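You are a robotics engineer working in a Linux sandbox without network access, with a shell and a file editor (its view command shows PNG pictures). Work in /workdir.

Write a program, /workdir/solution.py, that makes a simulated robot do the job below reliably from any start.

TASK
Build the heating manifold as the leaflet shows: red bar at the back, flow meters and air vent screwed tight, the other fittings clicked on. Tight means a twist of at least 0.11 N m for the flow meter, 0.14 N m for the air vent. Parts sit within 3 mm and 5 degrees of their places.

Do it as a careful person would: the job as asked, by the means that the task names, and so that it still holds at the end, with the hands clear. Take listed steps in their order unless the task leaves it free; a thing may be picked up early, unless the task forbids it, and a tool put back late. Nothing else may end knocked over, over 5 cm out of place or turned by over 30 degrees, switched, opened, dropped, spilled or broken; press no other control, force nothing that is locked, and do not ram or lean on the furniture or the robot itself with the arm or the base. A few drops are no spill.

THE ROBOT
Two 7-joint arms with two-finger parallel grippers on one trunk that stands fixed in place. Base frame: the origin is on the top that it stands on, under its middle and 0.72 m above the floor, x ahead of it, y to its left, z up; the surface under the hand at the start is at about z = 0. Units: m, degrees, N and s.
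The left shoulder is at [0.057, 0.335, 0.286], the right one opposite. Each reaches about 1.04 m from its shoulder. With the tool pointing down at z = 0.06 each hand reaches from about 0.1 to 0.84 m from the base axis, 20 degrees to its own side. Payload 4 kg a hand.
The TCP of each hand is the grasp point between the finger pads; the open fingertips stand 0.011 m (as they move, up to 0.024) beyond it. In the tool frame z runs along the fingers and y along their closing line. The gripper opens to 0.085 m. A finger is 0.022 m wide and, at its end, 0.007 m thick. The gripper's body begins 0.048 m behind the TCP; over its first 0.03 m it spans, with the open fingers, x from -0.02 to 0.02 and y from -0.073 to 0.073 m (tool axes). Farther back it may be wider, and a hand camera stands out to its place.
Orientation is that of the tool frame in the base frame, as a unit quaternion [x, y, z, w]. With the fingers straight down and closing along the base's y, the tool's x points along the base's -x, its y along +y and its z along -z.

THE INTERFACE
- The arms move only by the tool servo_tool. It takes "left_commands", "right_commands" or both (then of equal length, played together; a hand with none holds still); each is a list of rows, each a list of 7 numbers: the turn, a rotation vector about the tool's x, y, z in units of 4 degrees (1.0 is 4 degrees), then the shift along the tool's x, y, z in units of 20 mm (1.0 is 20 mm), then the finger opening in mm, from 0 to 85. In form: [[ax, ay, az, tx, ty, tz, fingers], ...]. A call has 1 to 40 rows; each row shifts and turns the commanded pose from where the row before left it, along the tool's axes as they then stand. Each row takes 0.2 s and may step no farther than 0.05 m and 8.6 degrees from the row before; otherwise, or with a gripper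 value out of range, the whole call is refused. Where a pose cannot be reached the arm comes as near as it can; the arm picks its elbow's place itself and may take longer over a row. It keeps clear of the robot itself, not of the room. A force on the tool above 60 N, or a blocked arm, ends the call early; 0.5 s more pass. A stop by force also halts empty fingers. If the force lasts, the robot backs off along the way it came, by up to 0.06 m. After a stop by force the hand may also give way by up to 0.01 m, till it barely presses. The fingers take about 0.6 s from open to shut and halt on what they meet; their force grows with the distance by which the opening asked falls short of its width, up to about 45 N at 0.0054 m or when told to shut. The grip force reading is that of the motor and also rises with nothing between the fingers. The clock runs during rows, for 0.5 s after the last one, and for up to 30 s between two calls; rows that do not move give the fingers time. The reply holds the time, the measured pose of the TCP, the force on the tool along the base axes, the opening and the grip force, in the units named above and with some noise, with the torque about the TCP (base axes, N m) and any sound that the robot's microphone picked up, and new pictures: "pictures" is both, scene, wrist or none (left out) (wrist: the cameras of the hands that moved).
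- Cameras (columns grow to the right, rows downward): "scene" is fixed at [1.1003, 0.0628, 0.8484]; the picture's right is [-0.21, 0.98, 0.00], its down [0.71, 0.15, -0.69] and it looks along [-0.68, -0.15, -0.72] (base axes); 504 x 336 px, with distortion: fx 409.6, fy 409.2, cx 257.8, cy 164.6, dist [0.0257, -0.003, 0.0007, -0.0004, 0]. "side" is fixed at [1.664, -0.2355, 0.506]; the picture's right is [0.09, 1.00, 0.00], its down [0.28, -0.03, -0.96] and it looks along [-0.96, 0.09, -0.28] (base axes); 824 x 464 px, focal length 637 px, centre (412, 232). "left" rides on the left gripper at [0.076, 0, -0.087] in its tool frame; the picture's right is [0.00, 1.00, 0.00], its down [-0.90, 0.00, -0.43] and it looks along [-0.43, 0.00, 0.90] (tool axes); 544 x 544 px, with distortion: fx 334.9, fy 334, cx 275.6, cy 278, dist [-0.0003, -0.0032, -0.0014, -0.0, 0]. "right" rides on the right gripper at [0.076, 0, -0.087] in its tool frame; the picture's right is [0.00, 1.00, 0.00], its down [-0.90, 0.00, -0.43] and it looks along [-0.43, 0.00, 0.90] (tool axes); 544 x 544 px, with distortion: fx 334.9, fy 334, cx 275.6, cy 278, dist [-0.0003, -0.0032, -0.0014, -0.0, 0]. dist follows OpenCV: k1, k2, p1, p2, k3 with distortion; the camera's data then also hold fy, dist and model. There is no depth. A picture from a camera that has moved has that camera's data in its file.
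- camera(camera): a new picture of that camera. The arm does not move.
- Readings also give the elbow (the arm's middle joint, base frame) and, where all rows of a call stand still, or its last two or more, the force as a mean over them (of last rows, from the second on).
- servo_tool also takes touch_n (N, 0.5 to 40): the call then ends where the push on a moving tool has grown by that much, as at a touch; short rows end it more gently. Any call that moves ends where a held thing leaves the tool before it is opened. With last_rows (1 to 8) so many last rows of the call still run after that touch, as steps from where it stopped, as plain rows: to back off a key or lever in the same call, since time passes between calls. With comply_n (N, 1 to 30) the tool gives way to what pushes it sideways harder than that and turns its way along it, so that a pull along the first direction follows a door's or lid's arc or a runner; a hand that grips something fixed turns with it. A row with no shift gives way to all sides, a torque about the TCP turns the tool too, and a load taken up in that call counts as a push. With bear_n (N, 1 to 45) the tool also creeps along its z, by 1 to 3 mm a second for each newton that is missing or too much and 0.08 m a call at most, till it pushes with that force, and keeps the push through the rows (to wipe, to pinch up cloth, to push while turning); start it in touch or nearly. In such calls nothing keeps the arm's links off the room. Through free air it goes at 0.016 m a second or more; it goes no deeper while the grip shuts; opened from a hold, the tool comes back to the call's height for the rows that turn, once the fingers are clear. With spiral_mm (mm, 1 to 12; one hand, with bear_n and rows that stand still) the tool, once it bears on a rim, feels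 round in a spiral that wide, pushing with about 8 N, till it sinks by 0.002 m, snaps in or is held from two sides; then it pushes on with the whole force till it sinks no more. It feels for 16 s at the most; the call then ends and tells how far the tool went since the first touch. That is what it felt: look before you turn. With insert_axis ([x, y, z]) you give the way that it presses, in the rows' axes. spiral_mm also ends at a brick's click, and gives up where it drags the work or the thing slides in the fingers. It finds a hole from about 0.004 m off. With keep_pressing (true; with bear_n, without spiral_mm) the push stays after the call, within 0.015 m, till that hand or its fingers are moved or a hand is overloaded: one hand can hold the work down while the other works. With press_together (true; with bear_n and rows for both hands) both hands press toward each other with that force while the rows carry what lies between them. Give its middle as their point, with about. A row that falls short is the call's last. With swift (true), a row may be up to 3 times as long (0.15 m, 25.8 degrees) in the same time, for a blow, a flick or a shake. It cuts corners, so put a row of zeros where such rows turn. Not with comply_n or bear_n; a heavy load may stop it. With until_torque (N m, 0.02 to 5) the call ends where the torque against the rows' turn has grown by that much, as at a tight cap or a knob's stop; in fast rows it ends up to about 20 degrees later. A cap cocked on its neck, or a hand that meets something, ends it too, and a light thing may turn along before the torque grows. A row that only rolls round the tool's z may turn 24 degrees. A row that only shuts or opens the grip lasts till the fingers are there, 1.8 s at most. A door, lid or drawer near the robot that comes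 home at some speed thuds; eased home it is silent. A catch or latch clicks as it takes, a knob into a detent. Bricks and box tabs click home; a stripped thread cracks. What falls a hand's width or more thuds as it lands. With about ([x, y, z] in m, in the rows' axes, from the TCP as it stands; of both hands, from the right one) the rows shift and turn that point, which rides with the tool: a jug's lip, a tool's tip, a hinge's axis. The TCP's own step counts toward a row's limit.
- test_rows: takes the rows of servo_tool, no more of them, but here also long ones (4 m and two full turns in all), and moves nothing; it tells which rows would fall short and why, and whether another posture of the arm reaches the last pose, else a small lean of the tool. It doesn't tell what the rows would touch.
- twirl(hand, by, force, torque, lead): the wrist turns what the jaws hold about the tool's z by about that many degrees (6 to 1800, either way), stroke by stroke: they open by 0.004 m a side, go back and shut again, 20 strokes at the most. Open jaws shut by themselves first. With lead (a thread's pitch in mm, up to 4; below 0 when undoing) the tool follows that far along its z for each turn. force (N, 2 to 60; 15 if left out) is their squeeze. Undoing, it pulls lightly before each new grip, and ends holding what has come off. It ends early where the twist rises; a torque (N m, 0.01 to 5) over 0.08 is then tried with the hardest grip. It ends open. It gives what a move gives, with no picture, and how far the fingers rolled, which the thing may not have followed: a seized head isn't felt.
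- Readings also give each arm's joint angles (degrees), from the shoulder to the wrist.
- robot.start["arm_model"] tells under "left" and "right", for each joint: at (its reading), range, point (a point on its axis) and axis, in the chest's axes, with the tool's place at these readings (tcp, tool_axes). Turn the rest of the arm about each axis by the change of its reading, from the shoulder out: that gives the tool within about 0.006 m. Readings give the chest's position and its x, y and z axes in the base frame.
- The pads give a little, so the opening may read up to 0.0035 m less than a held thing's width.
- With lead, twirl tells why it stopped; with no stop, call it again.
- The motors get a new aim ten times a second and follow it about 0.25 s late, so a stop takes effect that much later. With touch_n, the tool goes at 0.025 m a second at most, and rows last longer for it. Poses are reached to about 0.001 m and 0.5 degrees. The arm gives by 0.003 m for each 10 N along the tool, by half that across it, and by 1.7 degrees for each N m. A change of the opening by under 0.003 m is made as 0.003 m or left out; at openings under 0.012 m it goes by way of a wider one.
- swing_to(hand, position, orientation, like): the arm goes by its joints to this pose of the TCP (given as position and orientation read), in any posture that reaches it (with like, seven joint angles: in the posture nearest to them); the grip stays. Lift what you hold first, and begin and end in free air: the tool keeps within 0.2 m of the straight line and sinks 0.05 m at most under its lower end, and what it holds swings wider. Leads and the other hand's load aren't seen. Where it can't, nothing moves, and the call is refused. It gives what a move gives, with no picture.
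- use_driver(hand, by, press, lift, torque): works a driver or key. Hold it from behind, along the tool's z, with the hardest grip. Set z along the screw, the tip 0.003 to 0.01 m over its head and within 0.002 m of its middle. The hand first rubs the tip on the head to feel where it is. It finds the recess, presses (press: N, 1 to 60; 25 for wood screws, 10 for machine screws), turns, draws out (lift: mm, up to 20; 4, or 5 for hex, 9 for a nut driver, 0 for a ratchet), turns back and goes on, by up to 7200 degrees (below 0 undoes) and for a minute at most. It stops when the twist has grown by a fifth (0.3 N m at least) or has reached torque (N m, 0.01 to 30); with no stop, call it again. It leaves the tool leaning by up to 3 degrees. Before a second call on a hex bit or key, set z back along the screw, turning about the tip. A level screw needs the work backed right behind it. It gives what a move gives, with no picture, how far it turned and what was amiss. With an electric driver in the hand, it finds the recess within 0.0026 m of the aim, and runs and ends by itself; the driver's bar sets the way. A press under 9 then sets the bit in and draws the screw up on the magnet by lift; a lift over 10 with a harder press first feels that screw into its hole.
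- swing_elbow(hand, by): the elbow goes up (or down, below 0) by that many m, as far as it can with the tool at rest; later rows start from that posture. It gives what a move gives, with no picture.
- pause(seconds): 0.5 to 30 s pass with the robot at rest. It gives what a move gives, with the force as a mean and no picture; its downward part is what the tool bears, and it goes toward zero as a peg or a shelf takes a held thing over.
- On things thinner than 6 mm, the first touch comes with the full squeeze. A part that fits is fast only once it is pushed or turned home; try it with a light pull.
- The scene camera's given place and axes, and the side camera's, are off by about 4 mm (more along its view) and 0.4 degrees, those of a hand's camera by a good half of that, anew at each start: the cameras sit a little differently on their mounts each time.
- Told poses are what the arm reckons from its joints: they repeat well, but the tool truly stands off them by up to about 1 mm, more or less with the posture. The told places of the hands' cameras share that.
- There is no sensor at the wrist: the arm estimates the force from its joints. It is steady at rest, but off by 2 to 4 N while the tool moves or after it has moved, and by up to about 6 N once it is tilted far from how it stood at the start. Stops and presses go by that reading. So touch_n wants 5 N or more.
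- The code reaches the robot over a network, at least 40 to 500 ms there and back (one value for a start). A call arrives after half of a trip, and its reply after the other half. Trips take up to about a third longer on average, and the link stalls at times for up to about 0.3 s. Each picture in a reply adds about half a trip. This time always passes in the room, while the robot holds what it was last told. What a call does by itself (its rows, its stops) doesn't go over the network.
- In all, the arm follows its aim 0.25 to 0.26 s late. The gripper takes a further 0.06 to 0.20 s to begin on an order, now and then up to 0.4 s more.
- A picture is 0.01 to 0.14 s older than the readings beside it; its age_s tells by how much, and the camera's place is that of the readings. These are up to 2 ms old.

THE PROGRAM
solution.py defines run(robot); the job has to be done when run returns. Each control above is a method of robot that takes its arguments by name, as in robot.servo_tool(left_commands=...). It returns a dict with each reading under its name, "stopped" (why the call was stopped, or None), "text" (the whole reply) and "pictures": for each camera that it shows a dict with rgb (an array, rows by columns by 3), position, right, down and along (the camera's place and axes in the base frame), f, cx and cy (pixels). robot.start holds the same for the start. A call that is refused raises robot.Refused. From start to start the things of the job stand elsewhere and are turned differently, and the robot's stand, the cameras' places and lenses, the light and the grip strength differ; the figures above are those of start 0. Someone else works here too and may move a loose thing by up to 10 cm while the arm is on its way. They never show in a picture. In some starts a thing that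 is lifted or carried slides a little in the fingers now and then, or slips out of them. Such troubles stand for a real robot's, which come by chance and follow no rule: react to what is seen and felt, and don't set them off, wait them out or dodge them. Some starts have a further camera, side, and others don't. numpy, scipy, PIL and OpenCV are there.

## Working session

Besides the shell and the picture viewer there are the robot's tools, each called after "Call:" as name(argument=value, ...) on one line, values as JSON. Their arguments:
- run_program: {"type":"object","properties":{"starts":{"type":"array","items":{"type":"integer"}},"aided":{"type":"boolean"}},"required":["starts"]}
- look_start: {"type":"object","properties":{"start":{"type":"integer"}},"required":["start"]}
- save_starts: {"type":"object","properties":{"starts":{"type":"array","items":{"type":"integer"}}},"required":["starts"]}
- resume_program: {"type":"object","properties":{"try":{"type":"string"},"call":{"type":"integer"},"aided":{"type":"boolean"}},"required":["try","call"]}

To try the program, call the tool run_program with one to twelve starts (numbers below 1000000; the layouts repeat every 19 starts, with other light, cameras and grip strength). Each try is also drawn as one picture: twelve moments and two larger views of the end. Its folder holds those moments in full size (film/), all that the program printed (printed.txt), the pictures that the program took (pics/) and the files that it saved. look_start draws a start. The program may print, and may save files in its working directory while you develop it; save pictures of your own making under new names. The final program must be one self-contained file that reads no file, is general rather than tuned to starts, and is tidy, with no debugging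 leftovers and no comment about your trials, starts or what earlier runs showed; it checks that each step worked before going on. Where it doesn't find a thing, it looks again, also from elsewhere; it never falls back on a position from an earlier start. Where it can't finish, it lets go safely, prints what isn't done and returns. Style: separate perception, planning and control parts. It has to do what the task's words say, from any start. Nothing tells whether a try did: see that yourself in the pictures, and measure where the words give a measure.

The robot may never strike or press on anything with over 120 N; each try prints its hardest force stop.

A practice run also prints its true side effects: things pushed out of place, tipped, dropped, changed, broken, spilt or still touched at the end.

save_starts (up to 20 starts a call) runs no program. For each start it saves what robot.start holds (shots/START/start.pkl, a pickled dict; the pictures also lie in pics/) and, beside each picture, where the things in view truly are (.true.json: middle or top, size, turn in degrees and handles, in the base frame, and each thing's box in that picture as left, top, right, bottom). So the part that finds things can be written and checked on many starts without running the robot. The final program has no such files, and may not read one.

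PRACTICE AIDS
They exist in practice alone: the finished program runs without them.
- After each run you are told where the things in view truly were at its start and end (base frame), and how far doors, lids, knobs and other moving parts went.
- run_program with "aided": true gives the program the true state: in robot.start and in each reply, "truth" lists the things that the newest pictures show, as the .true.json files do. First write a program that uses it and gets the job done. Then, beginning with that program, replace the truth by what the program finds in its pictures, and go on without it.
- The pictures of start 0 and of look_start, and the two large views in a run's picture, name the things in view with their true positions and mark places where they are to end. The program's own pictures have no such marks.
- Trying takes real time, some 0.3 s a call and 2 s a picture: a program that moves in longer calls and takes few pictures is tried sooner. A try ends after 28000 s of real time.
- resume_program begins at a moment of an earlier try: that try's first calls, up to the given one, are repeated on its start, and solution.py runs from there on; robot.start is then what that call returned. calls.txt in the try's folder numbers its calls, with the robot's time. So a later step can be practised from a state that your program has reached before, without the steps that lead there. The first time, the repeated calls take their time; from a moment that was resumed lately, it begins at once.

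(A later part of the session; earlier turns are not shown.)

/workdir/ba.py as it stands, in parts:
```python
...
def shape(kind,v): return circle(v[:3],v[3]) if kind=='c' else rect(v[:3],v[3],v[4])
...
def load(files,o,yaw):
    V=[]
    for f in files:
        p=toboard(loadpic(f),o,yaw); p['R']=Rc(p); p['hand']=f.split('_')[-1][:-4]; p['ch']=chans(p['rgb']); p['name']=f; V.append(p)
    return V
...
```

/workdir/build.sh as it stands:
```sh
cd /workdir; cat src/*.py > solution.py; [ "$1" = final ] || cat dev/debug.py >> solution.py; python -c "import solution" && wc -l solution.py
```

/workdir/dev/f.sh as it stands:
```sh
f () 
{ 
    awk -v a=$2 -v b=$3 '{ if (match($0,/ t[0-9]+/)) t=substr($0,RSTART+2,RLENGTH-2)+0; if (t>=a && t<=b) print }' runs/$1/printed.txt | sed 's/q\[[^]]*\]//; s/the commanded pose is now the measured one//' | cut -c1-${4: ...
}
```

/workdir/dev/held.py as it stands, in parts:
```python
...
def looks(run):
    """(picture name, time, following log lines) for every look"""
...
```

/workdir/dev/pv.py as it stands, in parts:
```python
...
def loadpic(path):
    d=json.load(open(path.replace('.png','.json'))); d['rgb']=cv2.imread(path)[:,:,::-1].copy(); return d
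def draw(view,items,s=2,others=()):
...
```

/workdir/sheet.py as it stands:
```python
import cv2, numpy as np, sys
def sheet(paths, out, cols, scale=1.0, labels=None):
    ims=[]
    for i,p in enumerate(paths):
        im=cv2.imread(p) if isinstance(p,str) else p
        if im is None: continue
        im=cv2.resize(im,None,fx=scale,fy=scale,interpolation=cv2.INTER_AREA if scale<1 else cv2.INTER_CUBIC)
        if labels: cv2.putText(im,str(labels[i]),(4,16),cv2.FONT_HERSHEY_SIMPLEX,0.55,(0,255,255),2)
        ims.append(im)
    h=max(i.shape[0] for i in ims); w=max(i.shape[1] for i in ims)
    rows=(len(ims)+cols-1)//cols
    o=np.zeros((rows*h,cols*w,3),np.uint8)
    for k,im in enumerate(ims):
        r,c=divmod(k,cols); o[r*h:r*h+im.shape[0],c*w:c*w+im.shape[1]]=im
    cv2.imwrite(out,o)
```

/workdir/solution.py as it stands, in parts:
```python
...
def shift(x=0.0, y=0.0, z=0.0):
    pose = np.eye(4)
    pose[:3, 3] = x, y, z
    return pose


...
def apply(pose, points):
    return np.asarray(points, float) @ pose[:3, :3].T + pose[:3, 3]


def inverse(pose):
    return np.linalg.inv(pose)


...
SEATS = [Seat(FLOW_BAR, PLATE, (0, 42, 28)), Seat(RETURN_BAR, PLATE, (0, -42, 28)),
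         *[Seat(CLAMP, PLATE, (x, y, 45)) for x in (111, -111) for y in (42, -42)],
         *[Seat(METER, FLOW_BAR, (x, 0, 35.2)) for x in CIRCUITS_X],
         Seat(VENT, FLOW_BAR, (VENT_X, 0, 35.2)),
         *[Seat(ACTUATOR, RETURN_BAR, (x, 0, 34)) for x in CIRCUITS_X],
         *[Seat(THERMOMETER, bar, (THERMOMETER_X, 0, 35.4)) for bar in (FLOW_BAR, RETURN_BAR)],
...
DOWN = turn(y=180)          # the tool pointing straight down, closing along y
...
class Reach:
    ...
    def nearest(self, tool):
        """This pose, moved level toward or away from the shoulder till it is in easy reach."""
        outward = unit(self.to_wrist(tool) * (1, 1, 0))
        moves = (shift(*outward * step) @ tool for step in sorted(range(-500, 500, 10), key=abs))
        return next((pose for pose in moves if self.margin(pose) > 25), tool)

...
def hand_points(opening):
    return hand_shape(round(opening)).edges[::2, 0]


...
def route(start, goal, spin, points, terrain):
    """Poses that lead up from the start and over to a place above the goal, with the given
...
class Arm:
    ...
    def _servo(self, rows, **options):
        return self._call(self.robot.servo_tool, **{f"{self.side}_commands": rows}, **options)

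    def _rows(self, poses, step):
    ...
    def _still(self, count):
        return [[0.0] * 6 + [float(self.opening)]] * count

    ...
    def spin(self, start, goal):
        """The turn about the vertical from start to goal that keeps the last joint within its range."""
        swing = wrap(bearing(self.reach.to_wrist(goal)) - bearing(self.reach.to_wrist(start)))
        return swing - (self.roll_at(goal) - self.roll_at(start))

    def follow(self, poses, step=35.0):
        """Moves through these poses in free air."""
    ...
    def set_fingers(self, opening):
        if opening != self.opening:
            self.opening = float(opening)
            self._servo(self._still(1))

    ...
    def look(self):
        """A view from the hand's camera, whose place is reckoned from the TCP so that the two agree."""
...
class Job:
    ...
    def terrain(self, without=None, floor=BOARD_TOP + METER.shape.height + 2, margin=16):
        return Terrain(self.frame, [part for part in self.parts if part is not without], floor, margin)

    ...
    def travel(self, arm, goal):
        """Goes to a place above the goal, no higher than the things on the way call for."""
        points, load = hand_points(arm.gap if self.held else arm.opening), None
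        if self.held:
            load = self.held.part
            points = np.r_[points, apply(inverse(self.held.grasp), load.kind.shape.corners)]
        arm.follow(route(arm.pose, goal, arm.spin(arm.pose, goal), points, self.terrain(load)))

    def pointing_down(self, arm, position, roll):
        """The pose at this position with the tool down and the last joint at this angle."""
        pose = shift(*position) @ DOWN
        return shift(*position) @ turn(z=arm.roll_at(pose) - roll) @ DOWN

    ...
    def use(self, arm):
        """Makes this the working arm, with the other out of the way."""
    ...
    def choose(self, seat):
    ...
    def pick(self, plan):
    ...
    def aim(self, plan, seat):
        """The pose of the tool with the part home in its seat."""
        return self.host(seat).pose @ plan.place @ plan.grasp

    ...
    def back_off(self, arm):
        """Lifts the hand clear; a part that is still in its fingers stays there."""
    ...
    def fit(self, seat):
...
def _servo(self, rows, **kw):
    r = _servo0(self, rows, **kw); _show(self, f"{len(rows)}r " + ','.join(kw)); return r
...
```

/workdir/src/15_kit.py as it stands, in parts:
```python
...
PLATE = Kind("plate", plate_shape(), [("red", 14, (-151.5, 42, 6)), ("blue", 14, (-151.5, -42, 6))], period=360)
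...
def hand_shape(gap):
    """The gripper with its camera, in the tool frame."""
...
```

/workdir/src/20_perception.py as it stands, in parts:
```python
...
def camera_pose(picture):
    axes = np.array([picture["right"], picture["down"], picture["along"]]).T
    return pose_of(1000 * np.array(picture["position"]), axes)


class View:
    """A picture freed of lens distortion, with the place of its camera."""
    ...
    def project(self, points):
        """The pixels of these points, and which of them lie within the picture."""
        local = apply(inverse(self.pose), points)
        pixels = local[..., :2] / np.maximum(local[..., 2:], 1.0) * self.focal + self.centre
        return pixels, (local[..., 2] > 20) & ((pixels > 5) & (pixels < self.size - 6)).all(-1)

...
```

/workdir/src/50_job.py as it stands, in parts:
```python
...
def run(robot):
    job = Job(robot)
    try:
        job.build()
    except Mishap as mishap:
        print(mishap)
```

```bash
cd /workdir && cat > dev/x_drop.py <<'E'

import random as _random
def _drops(self):
    rng = _random.Random(int(1e4 * abs(self.frame[0, 3])))
    for seat in SEATS[:2]: self.fit(seat)
    log = []
    for seat in SEATS[2:]:
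        try:
            print('== DROP', seat)
            plan = self.choose(seat); arm = plan.arm
            self.use(arm); self.pick(plan)
            goal = self.aim(plan, seat)
            points = np.r_[hand_points(arm.gap), apply(inverse(plan.grasp), seat.kind.shape.corners)]
            way = route(arm.pose, goal, arm.spin(arm.pose, goal), points, self.terrain(plan.part))
            share = rng.choice([0, 0, rng.random(), rng.random(), rng.random()])
            top = next(i for i, p in enumerate(way) if np.linalg.norm((p - way[0])[:2, 3]) > 1)
            k = int(top + share * (len(way) - top - 1))
            if k > 6: arm.follow(way[:k - 5])
            rows = arm._rows(way[max(0, k - 5) if k > 6 else 0:k + 2], 35.0)
            arm.opening = min(85.0, seat.kind.width + 25)
            for r in rows[-3:]: r[6] = arm.opening
            arm._servo(rows + arm._still(8))
            self.held = None; self.parts.remove(plan.part)
            arm.set_fingers(85)
            spot = arm.reach.nearest(shift(*arm.pose[:2, 3], 200) @ DOWN)[:3, 3]
            first = len(_looks)
            for roll in sorted((-120, 0, 120), reverse=arm.roll > 0):
                self.travel(arm, self.pointing_down(arm, spot, roll)); arm.look()
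            log.append(dict(kind=seat.kind.name, first=first, spot=spot, share=share, origin=plan.part.pose, parts=[(p.kind.name, p.pose) for p in self.parts]))
        except Mishap as m:
            self.back_off(plan.arm)
            if plan.part in self.parts: self.parts.remove(plan.part)
        except Exception as e:
            print(_tb.format_exc())
    _pickle.dump(log, open('drops.pkl', 'wb'))
Job.assemble = _drops
E
sh build.sh; cat dev/x_drop.py >> solution.py
```

```text
1340 solution.py
```

Call:
run_program(starts=[0,4,2,16], aided=true)

```text
start 0: the program ran to its end; ended at 845 s after 357 calls; force stops 0; side effects: none; picture: runs/021_start0/film.png
truly, at the start (base frame, m): flow bar middle [0.447, 0.009, 0.056], turned 135.0 degrees; return bar middle [0.498, 0.06, 0.056], turned 135.0 degrees; bar clamp middle [0.608, -0.17, 0.031], turned 135.0 degrees; bar clamp middle [0.642, -0.204, 0.031], turned 135.0 degrees; bar clamp middle [0.676, -0.238, 0.031], turned 135.0 degrees; bar clamp middle [0.71, -0.272, 0.031], turned 135.0 degrees; flow meter middle [0.152, 0.067, 0.052], turned 135.0 degrees; valve actuator middle [0.494, -0.277, 0.044], turned 135.0 degrees; flow meter middle [0.108, 0.111, 0.052], turned 135.0 degrees; valve actuator middle [0.547, -0.33, 0.044], turned 135.0 degrees; flow meter middle [0.064, 0.155, 0.052], turned 135.0 degrees; valve actuator middle [0.547, -0.224, 0.044], turned 135.0 degrees; flow meter middle [0.2, 0.115, 0.052], turned 135.0 degrees; valve actuator middle [0.6, -0.277, 0.044], turned 135.0 degrees; dial thermometer middle [0.265, 0.187, 0.033], turned 135.0 degrees; red valve handle middle [0.675, -0.124, 0.028], turned 135.0 degrees
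truly, at the end (base frame, m): flow bar middle [0.326, -0.11, 0.066], turned 135.0 degrees; return bar middle [0.386, -0.051, 0.066], turned 135.0 degrees; bar clamp middle [0.573, -0.132, 0.027], turned -28.0 degrees; bar clamp middle [0.334, -0.06, 0.037], turned 136.0 degrees; bar clamp middle [0.675, -0.238, 0.031], turned 132.0 degrees; bar clamp middle [0.711, -0.271, 0.031], turned 135.0 degrees; flow meter middle [0.202, 0.105, 0.045], turned 32.0 degrees; valve actuator middle [0.494, -0.275, 0.044], turned 127.0 degrees; flow meter middle [0.058, 0.024, 0.013], turned -110.0 degrees; valve actuator middle [0.547, -0.33, 0.044], turned 135.0 degrees; flow meter middle [0.178, 0.043, 0.05], turned 133.0 degrees; valve actuator middle [0.461, -0.182, 0.051], turned 130.0 degrees; flow meter middle [0.227, 0.145, 0.038], turned 140.0 degrees; valve actuator middle [0.591, -0.239, 0.038], turned -109.0 degrees; dial thermometer middle [0.265, 0.187, 0.033], turned 132.0 degrees; red valve handle middle [0.51, -0.192, 0.09], turned 136.0 degrees
                                                                                                                                                                                                                                                                                                                                                                                                                                                                                                                                                                                                                                                                                                                                                                                                                                                                                                                                                                                                                                                                                                                                                                                                                                                                                                                                                                                  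                                                                                                                                                                                                                                                                                                                                                                                                                                                                                                                                                                                                                                                                                                                                                                                                                                                                                                                                                                                                                                                                                                                                                                                
END t845 real 939 cpu 25 open 17

start 4: the program ran to its end; ended at 943 s after 366 calls; force stops 0; side effects: none; picture: runs/021_start4/film.png
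truly, at the start (base frame, m): flow bar middle [0.573, 0.14, 0.056], turned 90.0 degrees; return bar middle [0.645, 0.14, 0.056], turned 90.0 degrees; bar clamp middle [0.56, -0.1, 0.031], turned 90.0 degrees; bar clamp middle [0.56, -0.148, 0.031], turned 90.0 degrees; bar clamp middle [0.56, -0.196, 0.031], turned 90.0 degrees; bar clamp middle [0.56, -0.244, 0.031], turned 90.0 degrees; flow meter middle [0.405, 0.39, 0.052], turned 90.0 degrees; valve actuator middle [0.403, -0.095, 0.044], turned 90.0 degrees; flow meter middle [0.405, 0.452, 0.052], turned 90.0 degrees; valve actuator middle [0.403, -0.17, 0.044], turned 90.0 degrees; flow meter middle [0.405, 0.514, 0.052], turned 90.0 degrees; valve actuator middle [0.478, -0.095, 0.044], turned 90.0 degrees; flow meter middle [0.473, 0.39, 0.052], turned 90.0 degrees; valve actuator middle [0.478, -0.17, 0.044], turned 90.0 degrees; dial thermometer middle [0.57, 0.395, 0.033], turned 90.0 degrees; red valve handle middle [0.64, -0.115, 0.028], turned 90.0 degrees
truly, at the end (base frame, m): flow bar middle [0.403, 0.14, 0.066], turned 90.0 degrees; return bar middle [0.487, 0.14, 0.066], turned 90.0 degrees; bar clamp middle [0.562, -0.1, 0.031], turned 90.0 degrees; bar clamp middle [0.438, 0.263, 0.048], turned 66.0 degrees; bar clamp middle [0.561, -0.196, 0.031], turned 91.0 degrees; bar clamp middle [0.52, -0.13, 0.027], turned 178.0 degrees; flow meter middle [0.461, 0.153, 0.037], turned -17.0 degrees; valve actuator middle [0.447, 0.069, 0.078], turned 91.0 degrees; flow meter middle [0.404, 0.452, 0.052], turned 84.0 degrees; valve actuator middle [0.32, -0.017, 0.02], turned 75.0 degrees; flow meter middle [0.445, 0.513, 0.045], turned 88.0 degrees; valve actuator middle [0.478, -0.096, 0.044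], turned 90.0 degrees; flow meter middle [0.446, 0.264, 0.104], turned 90.0 degrees; valve actuator middle [0.48, -0.169, 0.044], turned 90.0 degrees; dial thermometer middle [0.576, -0.016, 0.03], turned -30.0 degrees; red valve handle middle [0.64, -0.114, 0.028], turned 91.0 degrees
                                                                                                                                                                                                                                                                                                                                                                                                                                                                                                                                                                                                                                                                                                                                                                                                                                                                                                                                                                                                                                                                                                                                                                                                                                                                                                                                                                                                                                                                                                                                                                                                                                                                                                                                                                                                                                                                                                                                                                                                                                                                                                                                                                                                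                                                                                                                                                                                                                                                                                                                                                                  
END t943 real 956 cpu 26 open 17

start 2: the program ran to its end; ended at 869 s after 361 calls; force stops 0; side effects: none; picture: runs/021_start2/film.png
truly, at the start (base frame, m): flow bar middle [0.518, 0.009, 0.056], turned 135.0 degrees; return bar middle [0.569, 0.06, 0.056], turned 135.0 degrees; bar clamp middle [0.679, -0.17, 0.031], turned 135.0 degrees; bar clamp middle [0.713, -0.204, 0.031], turned 135.0 degrees; bar clamp middle [0.747, -0.238, 0.031], turned 135.0 degrees; bar clamp middle [0.781, -0.272, 0.031], turned 135.0 degrees; flow meter middle [0.223, 0.067, 0.052], turned 135.0 degrees; valve actuator middle [0.564, -0.277, 0.044], turned 135.0 degrees; flow meter middle [0.179, 0.111, 0.052], turned 135.0 degrees; valve actuator middle [0.617, -0.33, 0.044], turned 135.0 degrees; flow meter middle [0.135, 0.155, 0.052], turned 135.0 degrees; valve actuator middle [0.617, -0.224, 0.044], turned 135.0 degrees; flow meter middle [0.271, 0.115, 0.052], turned 135.0 degrees; valve actuator middle [0.67, -0.277, 0.044], turned 135.0 degrees; dial thermometer middle [0.336, 0.187, 0.033], turned 135.0 degrees; red valve handle middle [0.746, -0.124, 0.028], turned 135.0 degrees
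truly, at the end (base frame, m): flow bar middle [0.398, -0.11, 0.066], turned 135.0 degrees; return bar middle [0.457, -0.05, 0.066], turned 135.0 degrees; bar clamp middle [0.699, -0.172, 0.031], turned 157.0 degrees; bar clamp middle [0.704, -0.205, 0.031], turned 141.0 degrees; bar clamp middle [0.582, -0.08, 0.027], turned 45.0 degrees; bar clamp middle [0.703, -0.243, 0.031], turned 139.0 degrees; flow meter middle [0.198, 0.077, 0.045], turned 9.0 degrees; valve actuator middle [0.564, -0.277, 0.044], turned 130.0 degrees; flow meter middle [0.179, 0.112, 0.052], turned 135.0 degrees; valve actuator middle [0.611, -0.311, 0.038], turned -88.0 degrees; flow meter middle [0.281, 0.079, 0.031], turned -170.0 degrees; valve actuator middle [0.618, -0.223, 0.044], turned 135.0 degrees; flow meter middle [0.398, -0.069, 0.037], turned -125.0 degrees; valve actuator middle [0.663, -0.162, 0.038], turned -127.0 degrees; dial thermometer middle [0.418, 0.059, 0.031], turned 136.0 degrees; red valve handle middle [0.579, -0.211, 0.026], turned 134.0 degrees
                                                                                                                                                                                                                                                                                                                                                                                                                                                                                                                                                                                                                                                                                                                                                                                                                                                                                                                                                                                                                                                                                                                                                                                                                                                                                                                                                                               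                                                                                                                                                                                                                                                                                                                                                                                                                                                                                                                                                                                                                                                                                                                                                                                                                                                                                                                                                                                                                                                                                                                                                                                   
END t869 real 918 cpu 27 open 17

start 16: the program ran to its end; ended at 1068 s after 396 calls; force stops 0; side effects: none; picture: runs/021_start16/film.png
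truly, at the start (base frame, m): flow bar middle [0.523, 0.09, 0.056], turned 90.0 degrees; return bar middle [0.595, 0.09, 0.056], turned 90.0 degrees; bar clamp middle [0.51, -0.15, 0.031], turned 90.0 degrees; bar clamp middle [0.51, -0.198, 0.031], turned 90.0 degrees; bar clamp middle [0.51, -0.246, 0.031], turned 90.0 degrees; bar clamp middle [0.51, -0.294, 0.031], turned 90.0 degrees; flow meter middle [0.355, 0.34, 0.052], turned 90.0 degrees; valve actuator middle [0.353, -0.145, 0.044], turned 90.0 degrees; flow meter middle [0.355, 0.402, 0.052], turned 90.0 degrees; valve actuator middle [0.353, -0.22, 0.044], turned 90.0 degrees; flow meter middle [0.355, 0.464, 0.052], turned 90.0 degrees; valve actuator middle [0.428, -0.145, 0.044], turned 90.0 degrees; flow meter middle [0.423, 0.34, 0.052], turned 90.0 degrees; valve actuator middle [0.428, -0.22, 0.044], turned 90.0 degrees; dial thermometer middle [0.52, 0.345, 0.033], turned 90.0 degrees; red valve handle middle [0.59, -0.165, 0.028], turned 90.0 degrees
truly, at the end (base frame, m): flow bar middle [0.353, 0.091, 0.066], turned 90.0 degrees; return bar middle [0.437, 0.09, 0.066], turned 90.0 degrees; bar clamp middle [0.511, -0.15, 0.031], turned 91.0 degrees; bar clamp middle [0.505, -0.185, 0.031], turned 123.0 degrees; bar clamp middle [0.486, -0.094, 0.031], turned 89.0 degrees; bar clamp middle [0.454, -0.186, 0.031], turned 90.0 degrees; flow meter middle [0.266, 0.237, 0.013], turned 0.0 degrees; valve actuator middle [0.354, -0.145, 0.044], turned 90.0 degrees; flow meter middle [0.354, 0.381, 0.05], turned 107.0 degrees; valve actuator middle [0.394, -0.104, 0.044], turned 163.0 degrees; flow meter middle [0.333, 0.458, 0.041], turned 170.0 degrees; valve actuator middle [0.427,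 -0.146, 0.044], turned 90.0 degrees; flow meter middle [0.46, 0.312, 0.031], turned 99.0 degrees; valve actuator middle [0.43, -0.221, 0.044], turned 90.0 degrees; dial thermometer middle [0.504, 0.278, 0.031], turned 90.0 degrees; red valve handle middle [0.404, -0.063, 0.034], turned 166.0 degrees
                                                                                                                                                                                                                                                                                                                                                                                                                                                                                                                                                                                                                                                                                                                                                                                                                                                                                                                                                                                                                                                                                                                                                                                                                                                                                                                                                                                                                                                                                                                                                                                                                                                                                                                                                                                                                                                                                                                                                                                                                                                                                                                                                                                  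                                                                                                                                                                                                                                                                                                                                                                              
END t1068 real 1149 cpu 26 open 17
```

```bash
cd /workdir && cat > dev/run.py <<'E'
exec(open('/workdir/dev/pv.py').read())
KINDS={s.kind.name:s.kind for s in SEATS}; KINDS['plate']=PLATE
class Run:
    def __init__(s,name):
        s.dir=f'/workdir/runs/{name}'; d=pickle.load(open(s.dir+'/looks.pkl','rb')); s.looks=d['looks']; s.F=d['frame']; s.arms=d['arms']
        pics=[os.path.basename(p)[:-4] for p in glob.glob(s.dir+'/pics/*.png')]
        s.pics=sorted([p for p in pics if not p.startswith('000') and ('left' in p or 'right' in p)],key=lambda p:int(p.split('_')[0]))[-len(s.looks):]
    def view(s,i):
        l=s.looks[i]; p=loadpic(f'{s.dir}/pics/{s.pics[i]}.png'); lever,mount=s.arms[l['side']]
        told=camera_pose(p); told[:3,3]=l['pose'][:3,3]-told[:3,:3]@np.array(lever)
        v=View(p,told,np.eye(4) if mount is None else mount,[(hand_shape(round(l['gap'])),l['pose'])]); v.tool=l['pose']; v.truth=l['truth']; v.t=l['t']; v.gap=l['gap']; return v
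    def at(s,t): return s.view(int(np.argmin([abs(l['t']-t) for l in s.looks])))
    def drops(s): return pickle.load(open(s.dir+'/drops.pkl','rb'))
def plain(v,s=1): return draw(v,[],s)
def crop(im,v,p,half=110,s=1):
    c=(v.project(np.array(p,float))[0]*s).astype(int); h=int(half*s)
    im=cv2.copyMakeBorder(im,h,h,h,h,cv2.BORDER_CONSTANT); c=np.clip(c,0,np.array(im.shape[1::-1])-2*h)
    return im[c[1]:c[1]+2*h,c[0]:c[0]+2*h]
E
cat > dev/t3.py <<'E'
exec(open('/workdir/dev/run.py').read())
ims=[];lab=[]
for n in (0,4,2,16):
    r=Run(f'021_start{n}')
    for k,d in enumerate(r.drops()):
        v=r.view(d['first']+1); ims.append(cv2.resize(plain(v)[20:420,72:472],(220,220),interpolation=cv2.INTER_AREA)); lab.append(f"{n}.{k} {d['kind'].split()[-1][:6]} {d['share']:.1f}")
sheet(ims,'v/a.png',9,1,lab); print(len(ims))
E
python dev/t3.py; grep -h 'MISHAP\|Trace' runs/021_*/printed.txt
```

```text
65
!! MISHAP the blue valve handle is not where it was t842
!! MISHAP the right arm was stopped: stopped in row 5 (right hand): the held thing left the tool; the commanded pose is now the measured one t189
!! MISHAP the flow meter is not where it was t492
!! MISHAP the fingers met something beside the bar clamp t417
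```

View /workdir/v/a.png

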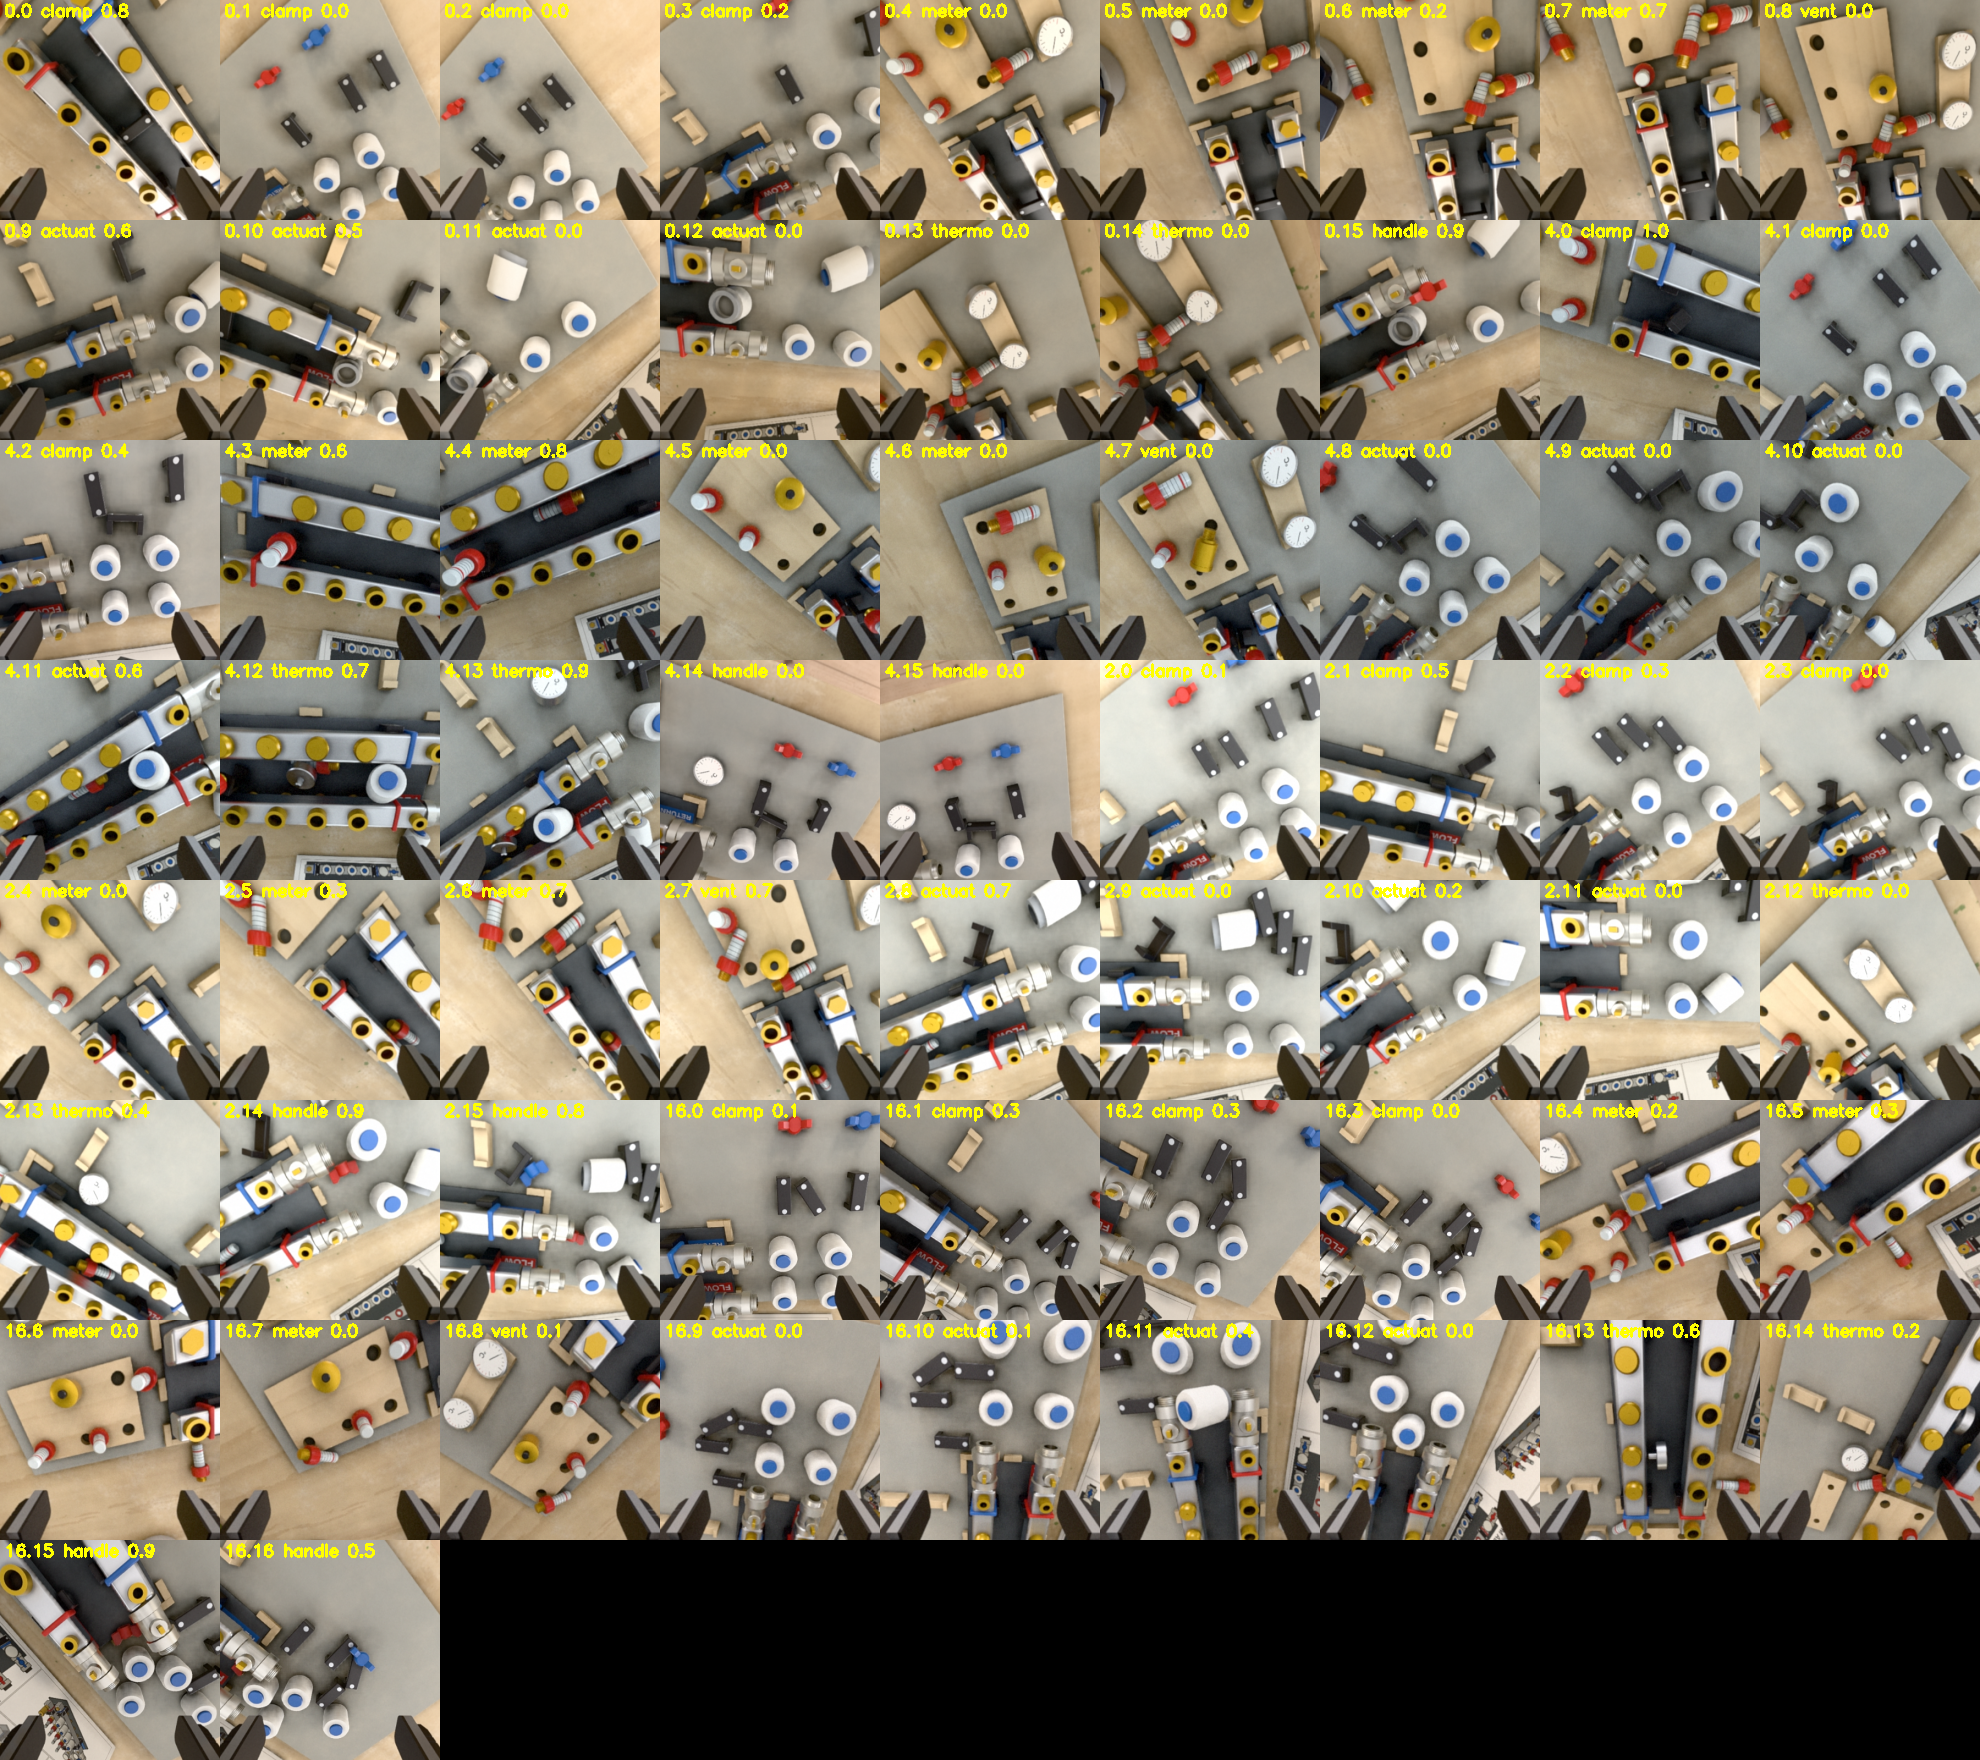

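```bash
cd /workdir && . dev/f.sh; r=$(basename $(dirname $(grep -l 'left the tool' runs/021_*/printed.txt))); echo $r; f $r 170 260 200 | head -50; sh build.sh
```

```text
021_start16
    r t172 11r  (55.6,37.1,160.3|179.5|0.3,0.2) F[-0.6 -0.5  0.6] g85.3  
    r t173 1r pictures (55.6,37.1,160.6|179.5|0.2,0.2) F[-0.5 -0.5  0.6] g85.3  
  LOC plate+0 (10.6,-4.2,18.4|-0.5|0.0,-0.0) d[ 0.  -0.1  0.4] s0.87
  LOC plate+0 (10.6,-4.2,18.4|-0.5|0.0,-0.0) d[-0.  -0.   0.4] s0.87
    r t174 1r  (55.6,37.1,160.4|179.5|0.2,0.2) F[-0.6 -0.5  0.6] g48.1  
    r t178 13r  (-17.0,-130.9,117.1|179.5|-0.0,-0.2) F[ 0.2 -0.3 -0.4] g48.1  
    r t178 1r pictures (-16.9,-130.8,117.3|179.5|-0.0,-0.2) F[ 0.2 -0.3 -0.4] g48.1  
  LOC flow bar+0 (9.4,-131.9,36.5|-0.5|0.0,-0.0) d[ 0.6 -0.6  0.5] s0.77 err[ 0.9 -0.3  0.5] tilt 0
    r t182 13r touch_n (-15.1,-132.5,69.4|179.5|-0.0,-0.3) F[-0.5 -0.1  0.7] g48.1  
    r t183 1r pictures (-15.1,-132.6,69.5|179.5|-0.0,-0.2) F[-0.6 -0.2  0.6] g48.1  
  LOC flow bar+0 (9.6,-132.0,36.5|-0.5|0.0,-0.0) d[ 0.2 -0.1  0.5] s0.72 err[ 1.  -0.5  0.5] tilt 0
    r t184 3r  (-15.2,-131.2,69.7|179.5|-0.0,-0.2) F[-0.2 -0.6  0. ] g48.1  
    r t186 1r  (-15.3,-131.7,69.7|179.5|-0.0,-0.2) F[-0.5 -0.8 -0.1] g31.9  
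    r t187 1r pictures (-15.3,-131.5,69.7|179.5|-0.0,-0.2) F[-0.5 -0.8  0.4] g31.9  
  GRIP flow bar (9.2,-131.8,36.0|-0.5|0.0,-0.0) d[-0.3  0.2  0. ] s0.70 err[ 0.7 -0.3  0. ] tilt 0
    r t189 17r  (-15.4,-131.0,141.5|179.5|-0.1,-0.2) F[-0.7  0.3  0.5] g0.0  stopped in row 5 (right hand): the held thing left the tool; 
!! MISHAP the right arm was stopped: stopped in row 5 (right hand): the held thing left the tool;  t189
flow bar at (0, 42) mm on the plate: the right arm was stopped: stopped in row 5 (right hand): the held thing left the tool; 
    r t190 1r  (-15.6,-130.9,141.1|179.5|-0.0,-0.2) F[-0.5 -2.1 -0.4] g11.9  
    r t192 6r  (-14.8,-131.1,171.3|179.5|-0.0,-0.2) F[ 0.3 -0.7 -0.3] g11.9  
    r t193 1r  (-14.8,-131.1,171.2|179.5|-0.0,-0.2) F[ 0.3 -0.7 -0.2] g84.7  
    r t196 7r  (7.7,-131.1,220.0|179.9|-0.0,-0.2) F[-0.5 -1.2 -0.5] g84.7  
    r t197 1r pictures (8.5,-131.6,220.4|179.9|-0.0,-0.2) F[-0.3 -1.2  0. ] g84.7  
  DET flow bar 0.7s (11.1,-131.3,36.0|-0.9|0.0,0.0)
  PLAN right part(11.1,-131.3,36.0|-0.9|0.0,0.0) tool(-13.9,-130.9,69.3|179.1|0.0,0.0) place yaw 0 cost 4
    r t201 14r  (-104.1,38.4,165.2|179.5|-0.1,-0.2) F[-0.  -1.1  0. ] g84.7  
    r t202 1r pictures (-104.1,38.3,165.1|179.5|-0.1,-0.2) F[-0.  -1.1  0. ] g84.7  
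    r t205 12r  (56.5,38.5,159.9|179.5|0.0,0.3) F[ 0.4 -1.   0.7] g84.7  
    r t206 1r pictures (56.3,38.5,160.1|179.5|0.0,0.3) F[ 0.4 -1.   0.7] g84.7  
  LOC plate+0 (10.7,-3.9,18.2|-0.4|0.0,0.0) d[0.1 0.3 0.2] s0.85
  LOC plate+0 (10.7,-3.9,18.2|-0.4|0.0,0.0) d[-0.  -0.   0.2] s0.85
    r t208 1r  (56.3,38.5,160.0|179.5|0.0,0.3) F[ 0.4 -1.1  0.7] g48.1  
    r t211 13r  (-14.1,-131.4,117.8|178.9|0.0,0.2) F[-0.  -0.5  0. ] g48.1  
    r t212 1r pictures (-14.1,-131.3,117.8|178.9|0.0,0.2) F[ 0.1 -0.4 -0.1] g48.1  
  LOC flow bar+0 (11.1,-131.5,36.5|-0.9|0.0,0.0) d[ 0.1 -0.2  0.5] s0.78 err[ 0.6 -0.7  0.5] tilt 0
    r t216 13r touch_n (-14.3,-131.1,69.5|178.9|0.0,0.2) F[-0.9 -0.5  0.9] g48.1  
    r t217 1r pictures (-14.2,-131.2,69.9|178.9|0.0,0.2) F[-0.9 -0.5  0.8] g48.1  
  LOC flow bar+0 (11.1,-131.3,36.4|-0.8|0.0,0.0) d[-0.   0.2  0.4] s0.73 err[ 0.6 -0.6  0.4] tilt 0
    r t218 1r  (-14.1,-130.8,69.8|179.4|0.0,0.2) F[-0.9 -1.4  0. ] g31.9  
    r t219 1r pictures (-14.1,-130.8,69.8|179.4|0.0,0.2) F[-0.3 -1.5  0. ] g31.9  
  GRIP flow bar (10.9,-131.4,36.0|-0.9|0.0,0.0) d[-0.2 -0.1  0. ] s0.71 err[ 0.4 -0.6  0. ] tilt 0
    r t224 17r  (-13.6,38.3,144.9|179.9|0.1,-0.1) F[-0.2 -0.5 -7.8] g31.9  
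    r t225 1r pictures (-13.7,38.0,145.2|179.9|0.1,-0.1) F[-0.3 -0.5 -7.8] g31.9  
  HELD flow bar  (11.3,38.2,111.4|-0.4|0.1,-0.2) d[ 0.  -0.4  0. ] rot[-0.  0. -0.] err[ 0.6 -0.4  0.4] tilt 1 s 0.71 0.71
    r t226 4r  (-13.7,38.1,145.0|179.9|-0.3,0.2) F[-1.2 -1.7 -7.1] g31.9  
    r t229 12r touch_n (-14.5,38.7,99.3|179.9|0.4,0.2) F[ 0.4 -0.  -6.7] g31.9  
    r t230 1r pictures (-14.4,38.6,99.6|179.9|0.4,0.2) F[ 0.4 -0.  -6.7] g31.9  
  HELD flow bar  (10.4,38.6,65.6|-0.4|0.4,0.1) d[-0. -0. -0.] rot[-0.  0. -0.] err[ 0.8  0.1 -0.2] tilt 1 s 0.72 0.72
    r t234 15r touch_n (-14.0,37.9,79.8|179.6|-0.0,-0.2) F[ 0.7 -0.1 -6.1] g31.9  stopped in row 15 (right hand): TOUCH; 
    r t236 1r  (-13.7,38.0,80.1|179.6|-0.0,-0.0) F[ 0.1 -0.4  0.1] g44.4  
1340 solution.py
```

Call:
run_program(starts=[8,9,13,11,15,17,18,35,40,42,45,47], aided=true)

```text
start 8: the program ran to its end; ended at 1525 s after 477 calls; force stops 0; side effects: none; picture: runs/022_start8/film.png
truly, at the start (base frame, m): flow bar middle [0.573, 0.14, 0.056], turned 90.0 degrees; return bar middle [0.645, 0.14, 0.056], turned 90.0 degrees; bar clamp middle [0.56, -0.1, 0.031], turned 90.0 degrees; bar clamp middle [0.56, -0.148, 0.031], turned 90.0 degrees; bar clamp middle [0.56, -0.196, 0.031], turned 90.0 degrees; bar clamp middle [0.56, -0.244, 0.031], turned 90.0 degrees; flow meter middle [0.405, 0.39, 0.052], turned 90.0 degrees; valve actuator middle [0.403, -0.095, 0.044], turned 90.0 degrees; flow meter middle [0.405, 0.452, 0.052], turned 90.0 degrees; valve actuator middle [0.403, -0.17, 0.044], turned 90.0 degrees; flow meter middle [0.405, 0.514, 0.052], turned 90.0 degrees; valve actuator middle [0.478, -0.095, 0.044], turned 90.0 degrees; flow meter middle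 [0.473, 0.39, 0.052], turned 90.0 degrees; valve actuator middle [0.478, -0.17, 0.044], turned 90.0 degrees; dial thermometer middle [0.57, 0.395, 0.033], turned 90.0 degrees; red valve handle middle [0.64, -0.115, 0.028], turned 90.0 degrees
truly, at the end (base frame, m): flow bar middle [0.404, 0.141, 0.066], turned 90.0 degrees; return bar middle [0.488, 0.14, 0.066], turned 90.0 degrees; bar clamp middle [0.488, 0.284, 0.076], turned 90.0 degrees; bar clamp middle [0.404, 0.284, 0.076], turned 90.0 degrees; bar clamp middle [0.488, 0.062, 0.076], turned -90.0 degrees; bar clamp middle [0.404, 0.062, 0.076], turned 90.0 degrees; flow meter middle [0.404, 0.149, 0.113], turned 93.0 degrees; valve actuator middle [0.488, 0.248, 0.106], turned 91.0 degrees; flow meter middle [0.404, 0.199, 0.113], turned 94.0 degrees; valve actuator middle [0.488, 0.198, 0.106], turned 91.0 degrees; flow meter middle [0.404, 0.249, 0.113], turned 93.0 degrees; valve actuator middle [0.488, 0.148, 0.106], turned 91.0 degrees; flow meter middle [0.404, 0.099, 0.113], turned 92.0 degrees; valve actuator middle [0.488, 0.098, 0.106], turned 91.0 degrees; dial thermometer middle [0.489, 0.023, 0.094], turned 91.0 degrees; red valve handle middle [0.405, -0.017, 0.1], turned 90.0 degrees
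                                                                                                                                                                                                                                                                                                                                                                                                                                                                                                                                                                                                                                                                                                                                                                                                                                                                                                                                                                                                                                                                                                                                                                                                                                                                                                                                                                                                                                                                                                                                                                                                                                                                                                                                                                                                                                                                                                                                                                                                                                                                                                                                                                                                                                                                                                                                                                                                                                                                                                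                                                                 
END t1525 real 2338 cpu 20 open 0

start 9: the program ran to its end; ended at 1422 s after 474 calls; force stops 0; side effects: none; picture: runs/022_start9/film.png
truly, at the start (base frame, m): flow bar middle [0.518, 0.01, 0.056], turned 135.0 degrees; return bar middle [0.569, 0.06, 0.056], turned 135.0 degrees; bar clamp middle [0.679, -0.17, 0.031], turned 135.0 degrees; bar clamp middle [0.713, -0.204, 0.031], turned 135.0 degrees; bar clamp middle [0.747, -0.238, 0.031], turned 135.0 degrees; bar clamp middle [0.781, -0.272, 0.031], turned 135.0 degrees; flow meter middle [0.223, 0.067, 0.052], turned 135.0 degrees; valve actuator middle [0.564, -0.277, 0.044], turned 135.0 degrees; flow meter middle [0.179, 0.111, 0.052], turned 135.0 degrees; valve actuator middle [0.617, -0.33, 0.044], turned 135.0 degrees; flow meter middle [0.135, 0.155, 0.052], turned 135.0 degrees; valve actuator middle [0.617, -0.224, 0.044], turned 135.0 degrees; flow meter middle [0.271, 0.115, 0.052], turned 135.0 degrees; valve actuator middle [0.67, -0.277, 0.044], turned 135.0 degrees; dial thermometer middle [0.336, 0.187, 0.033], turned 135.0 degrees; red valve handle middle [0.746, -0.124, 0.028], turned 135.0 degrees
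truly, at the end (base frame, m): flow bar middle [0.399, -0.111, 0.066], turned 135.0 degrees; return bar middle [0.458, -0.05, 0.066], turned 135.0 degrees; bar clamp middle [0.357, 0.051, 0.076], turned -45.0 degrees; bar clamp middle [0.297, -0.009, 0.076], turned 135.0 degrees; bar clamp middle [0.514, -0.106, 0.076], turned -45.0 degrees; bar clamp middle [0.454, -0.166, 0.076], turned 135.0 degrees; flow meter middle [0.394, -0.106, 0.113], turned 132.0 degrees; valve actuator middle [0.382, 0.025, 0.106], turned 135.0 degrees; flow meter middle [0.359, -0.071, 0.113], turned 137.0 degrees; valve actuator middle [0.417, -0.01, 0.106], turned 135.0 degrees; flow meter middle [0.323, -0.035, 0.113], turned 137.0 degrees; valve actuator middle [0.453, -0.045, 0.106], turned 135.0 degrees; flow meter middle [0.43, -0.141, 0.113], turned 138.0 degrees; valve actuator middle [0.488, -0.08, 0.106], turned 135.0 degrees; dial thermometer middle [0.542, -0.133, 0.094], turned 135.0 degrees; red valve handle middle [0.512, -0.223, 0.1], turned 136.0 degrees
                                                                                                                                                                                                                                                                                                                                                                                                                                                                                                                                                                                                                                                                                                                                                                                                                                                                                                                                                                                                                                                                                                                                                                                                                                                                                                                                                                                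                                                                                                                                                                                                                                                                                                                                                                                                                                                                                                                                                                                                                                                                                                                                                                                                                                                                                                                                                                                                                                                                                                                                                                                 
END t1422 real 2269 cpu 20 open 0

start 13: the program ran to its end; ended at 1454 s after 472 calls; force stops 0; side effects: none; picture: runs/022_start13/film.png
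truly, at the start (base frame, m): flow bar middle [0.518, 0.009, 0.056], turned 135.0 degrees; return bar middle [0.569, 0.06, 0.056], turned 135.0 degrees; bar clamp middle [0.679, -0.17, 0.031], turned 135.0 degrees; bar clamp middle [0.713, -0.204, 0.031], turned 135.0 degrees; bar clamp middle [0.747, -0.238, 0.031], turned 135.0 degrees; bar clamp middle [0.781, -0.272, 0.031], turned 135.0 degrees; flow meter middle [0.223, 0.067, 0.052], turned 135.0 degrees; valve actuator middle [0.564, -0.277, 0.044], turned 135.0 degrees; flow meter middle [0.179, 0.111, 0.052], turned 135.0 degrees; valve actuator middle [0.617, -0.33, 0.044], turned 135.0 degrees; flow meter middle [0.135, 0.155, 0.052], turned 135.0 degrees; valve actuator middle [0.617, -0.224, 0.044], turned 135.0 degrees; flow meter middle [0.271, 0.115, 0.052], turned 135.0 degrees; valve actuator middle [0.67, -0.277, 0.044], turned 135.0 degrees; dial thermometer middle [0.336, 0.187, 0.033], turned 135.0 degrees; red valve handle middle [0.746, -0.124, 0.028], turned 135.0 degrees
truly, at the end (base frame, m): flow bar middle [0.399, -0.111, 0.066], turned 135.0 degrees; return bar middle [0.458, -0.05, 0.066], turned 135.0 degrees; bar clamp middle [0.357, 0.051, 0.076], turned -45.0 degrees; bar clamp middle [0.297, -0.009, 0.076], turned 135.0 degrees; bar clamp middle [0.514, -0.106, 0.076], turned -45.0 degrees; bar clamp middle [0.454, -0.166, 0.076], turned 135.0 degrees; flow meter middle [0.394, -0.106, 0.113], turned 138.0 degrees; valve actuator middle [0.382, 0.025, 0.106], turned 135.0 degrees; flow meter middle [0.359, -0.071, 0.113], turned 137.0 degrees; valve actuator middle [0.417, -0.01, 0.106], turned 135.0 degrees; flow meter middle [0.323, -0.035, 0.113], turned 136.0 degrees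; valve actuator middle [0.453, -0.045, 0.106], turned 135.0 degrees; flow meter middle [0.429, -0.141, 0.113], turned 136.0 degrees; valve actuator middle [0.488, -0.08, 0.106], turned 136.0 degrees; dial thermometer middle [0.541, -0.133, 0.094], turned 135.0 degrees; red valve handle middle [0.512, -0.223, 0.1], turned 135.0 degrees
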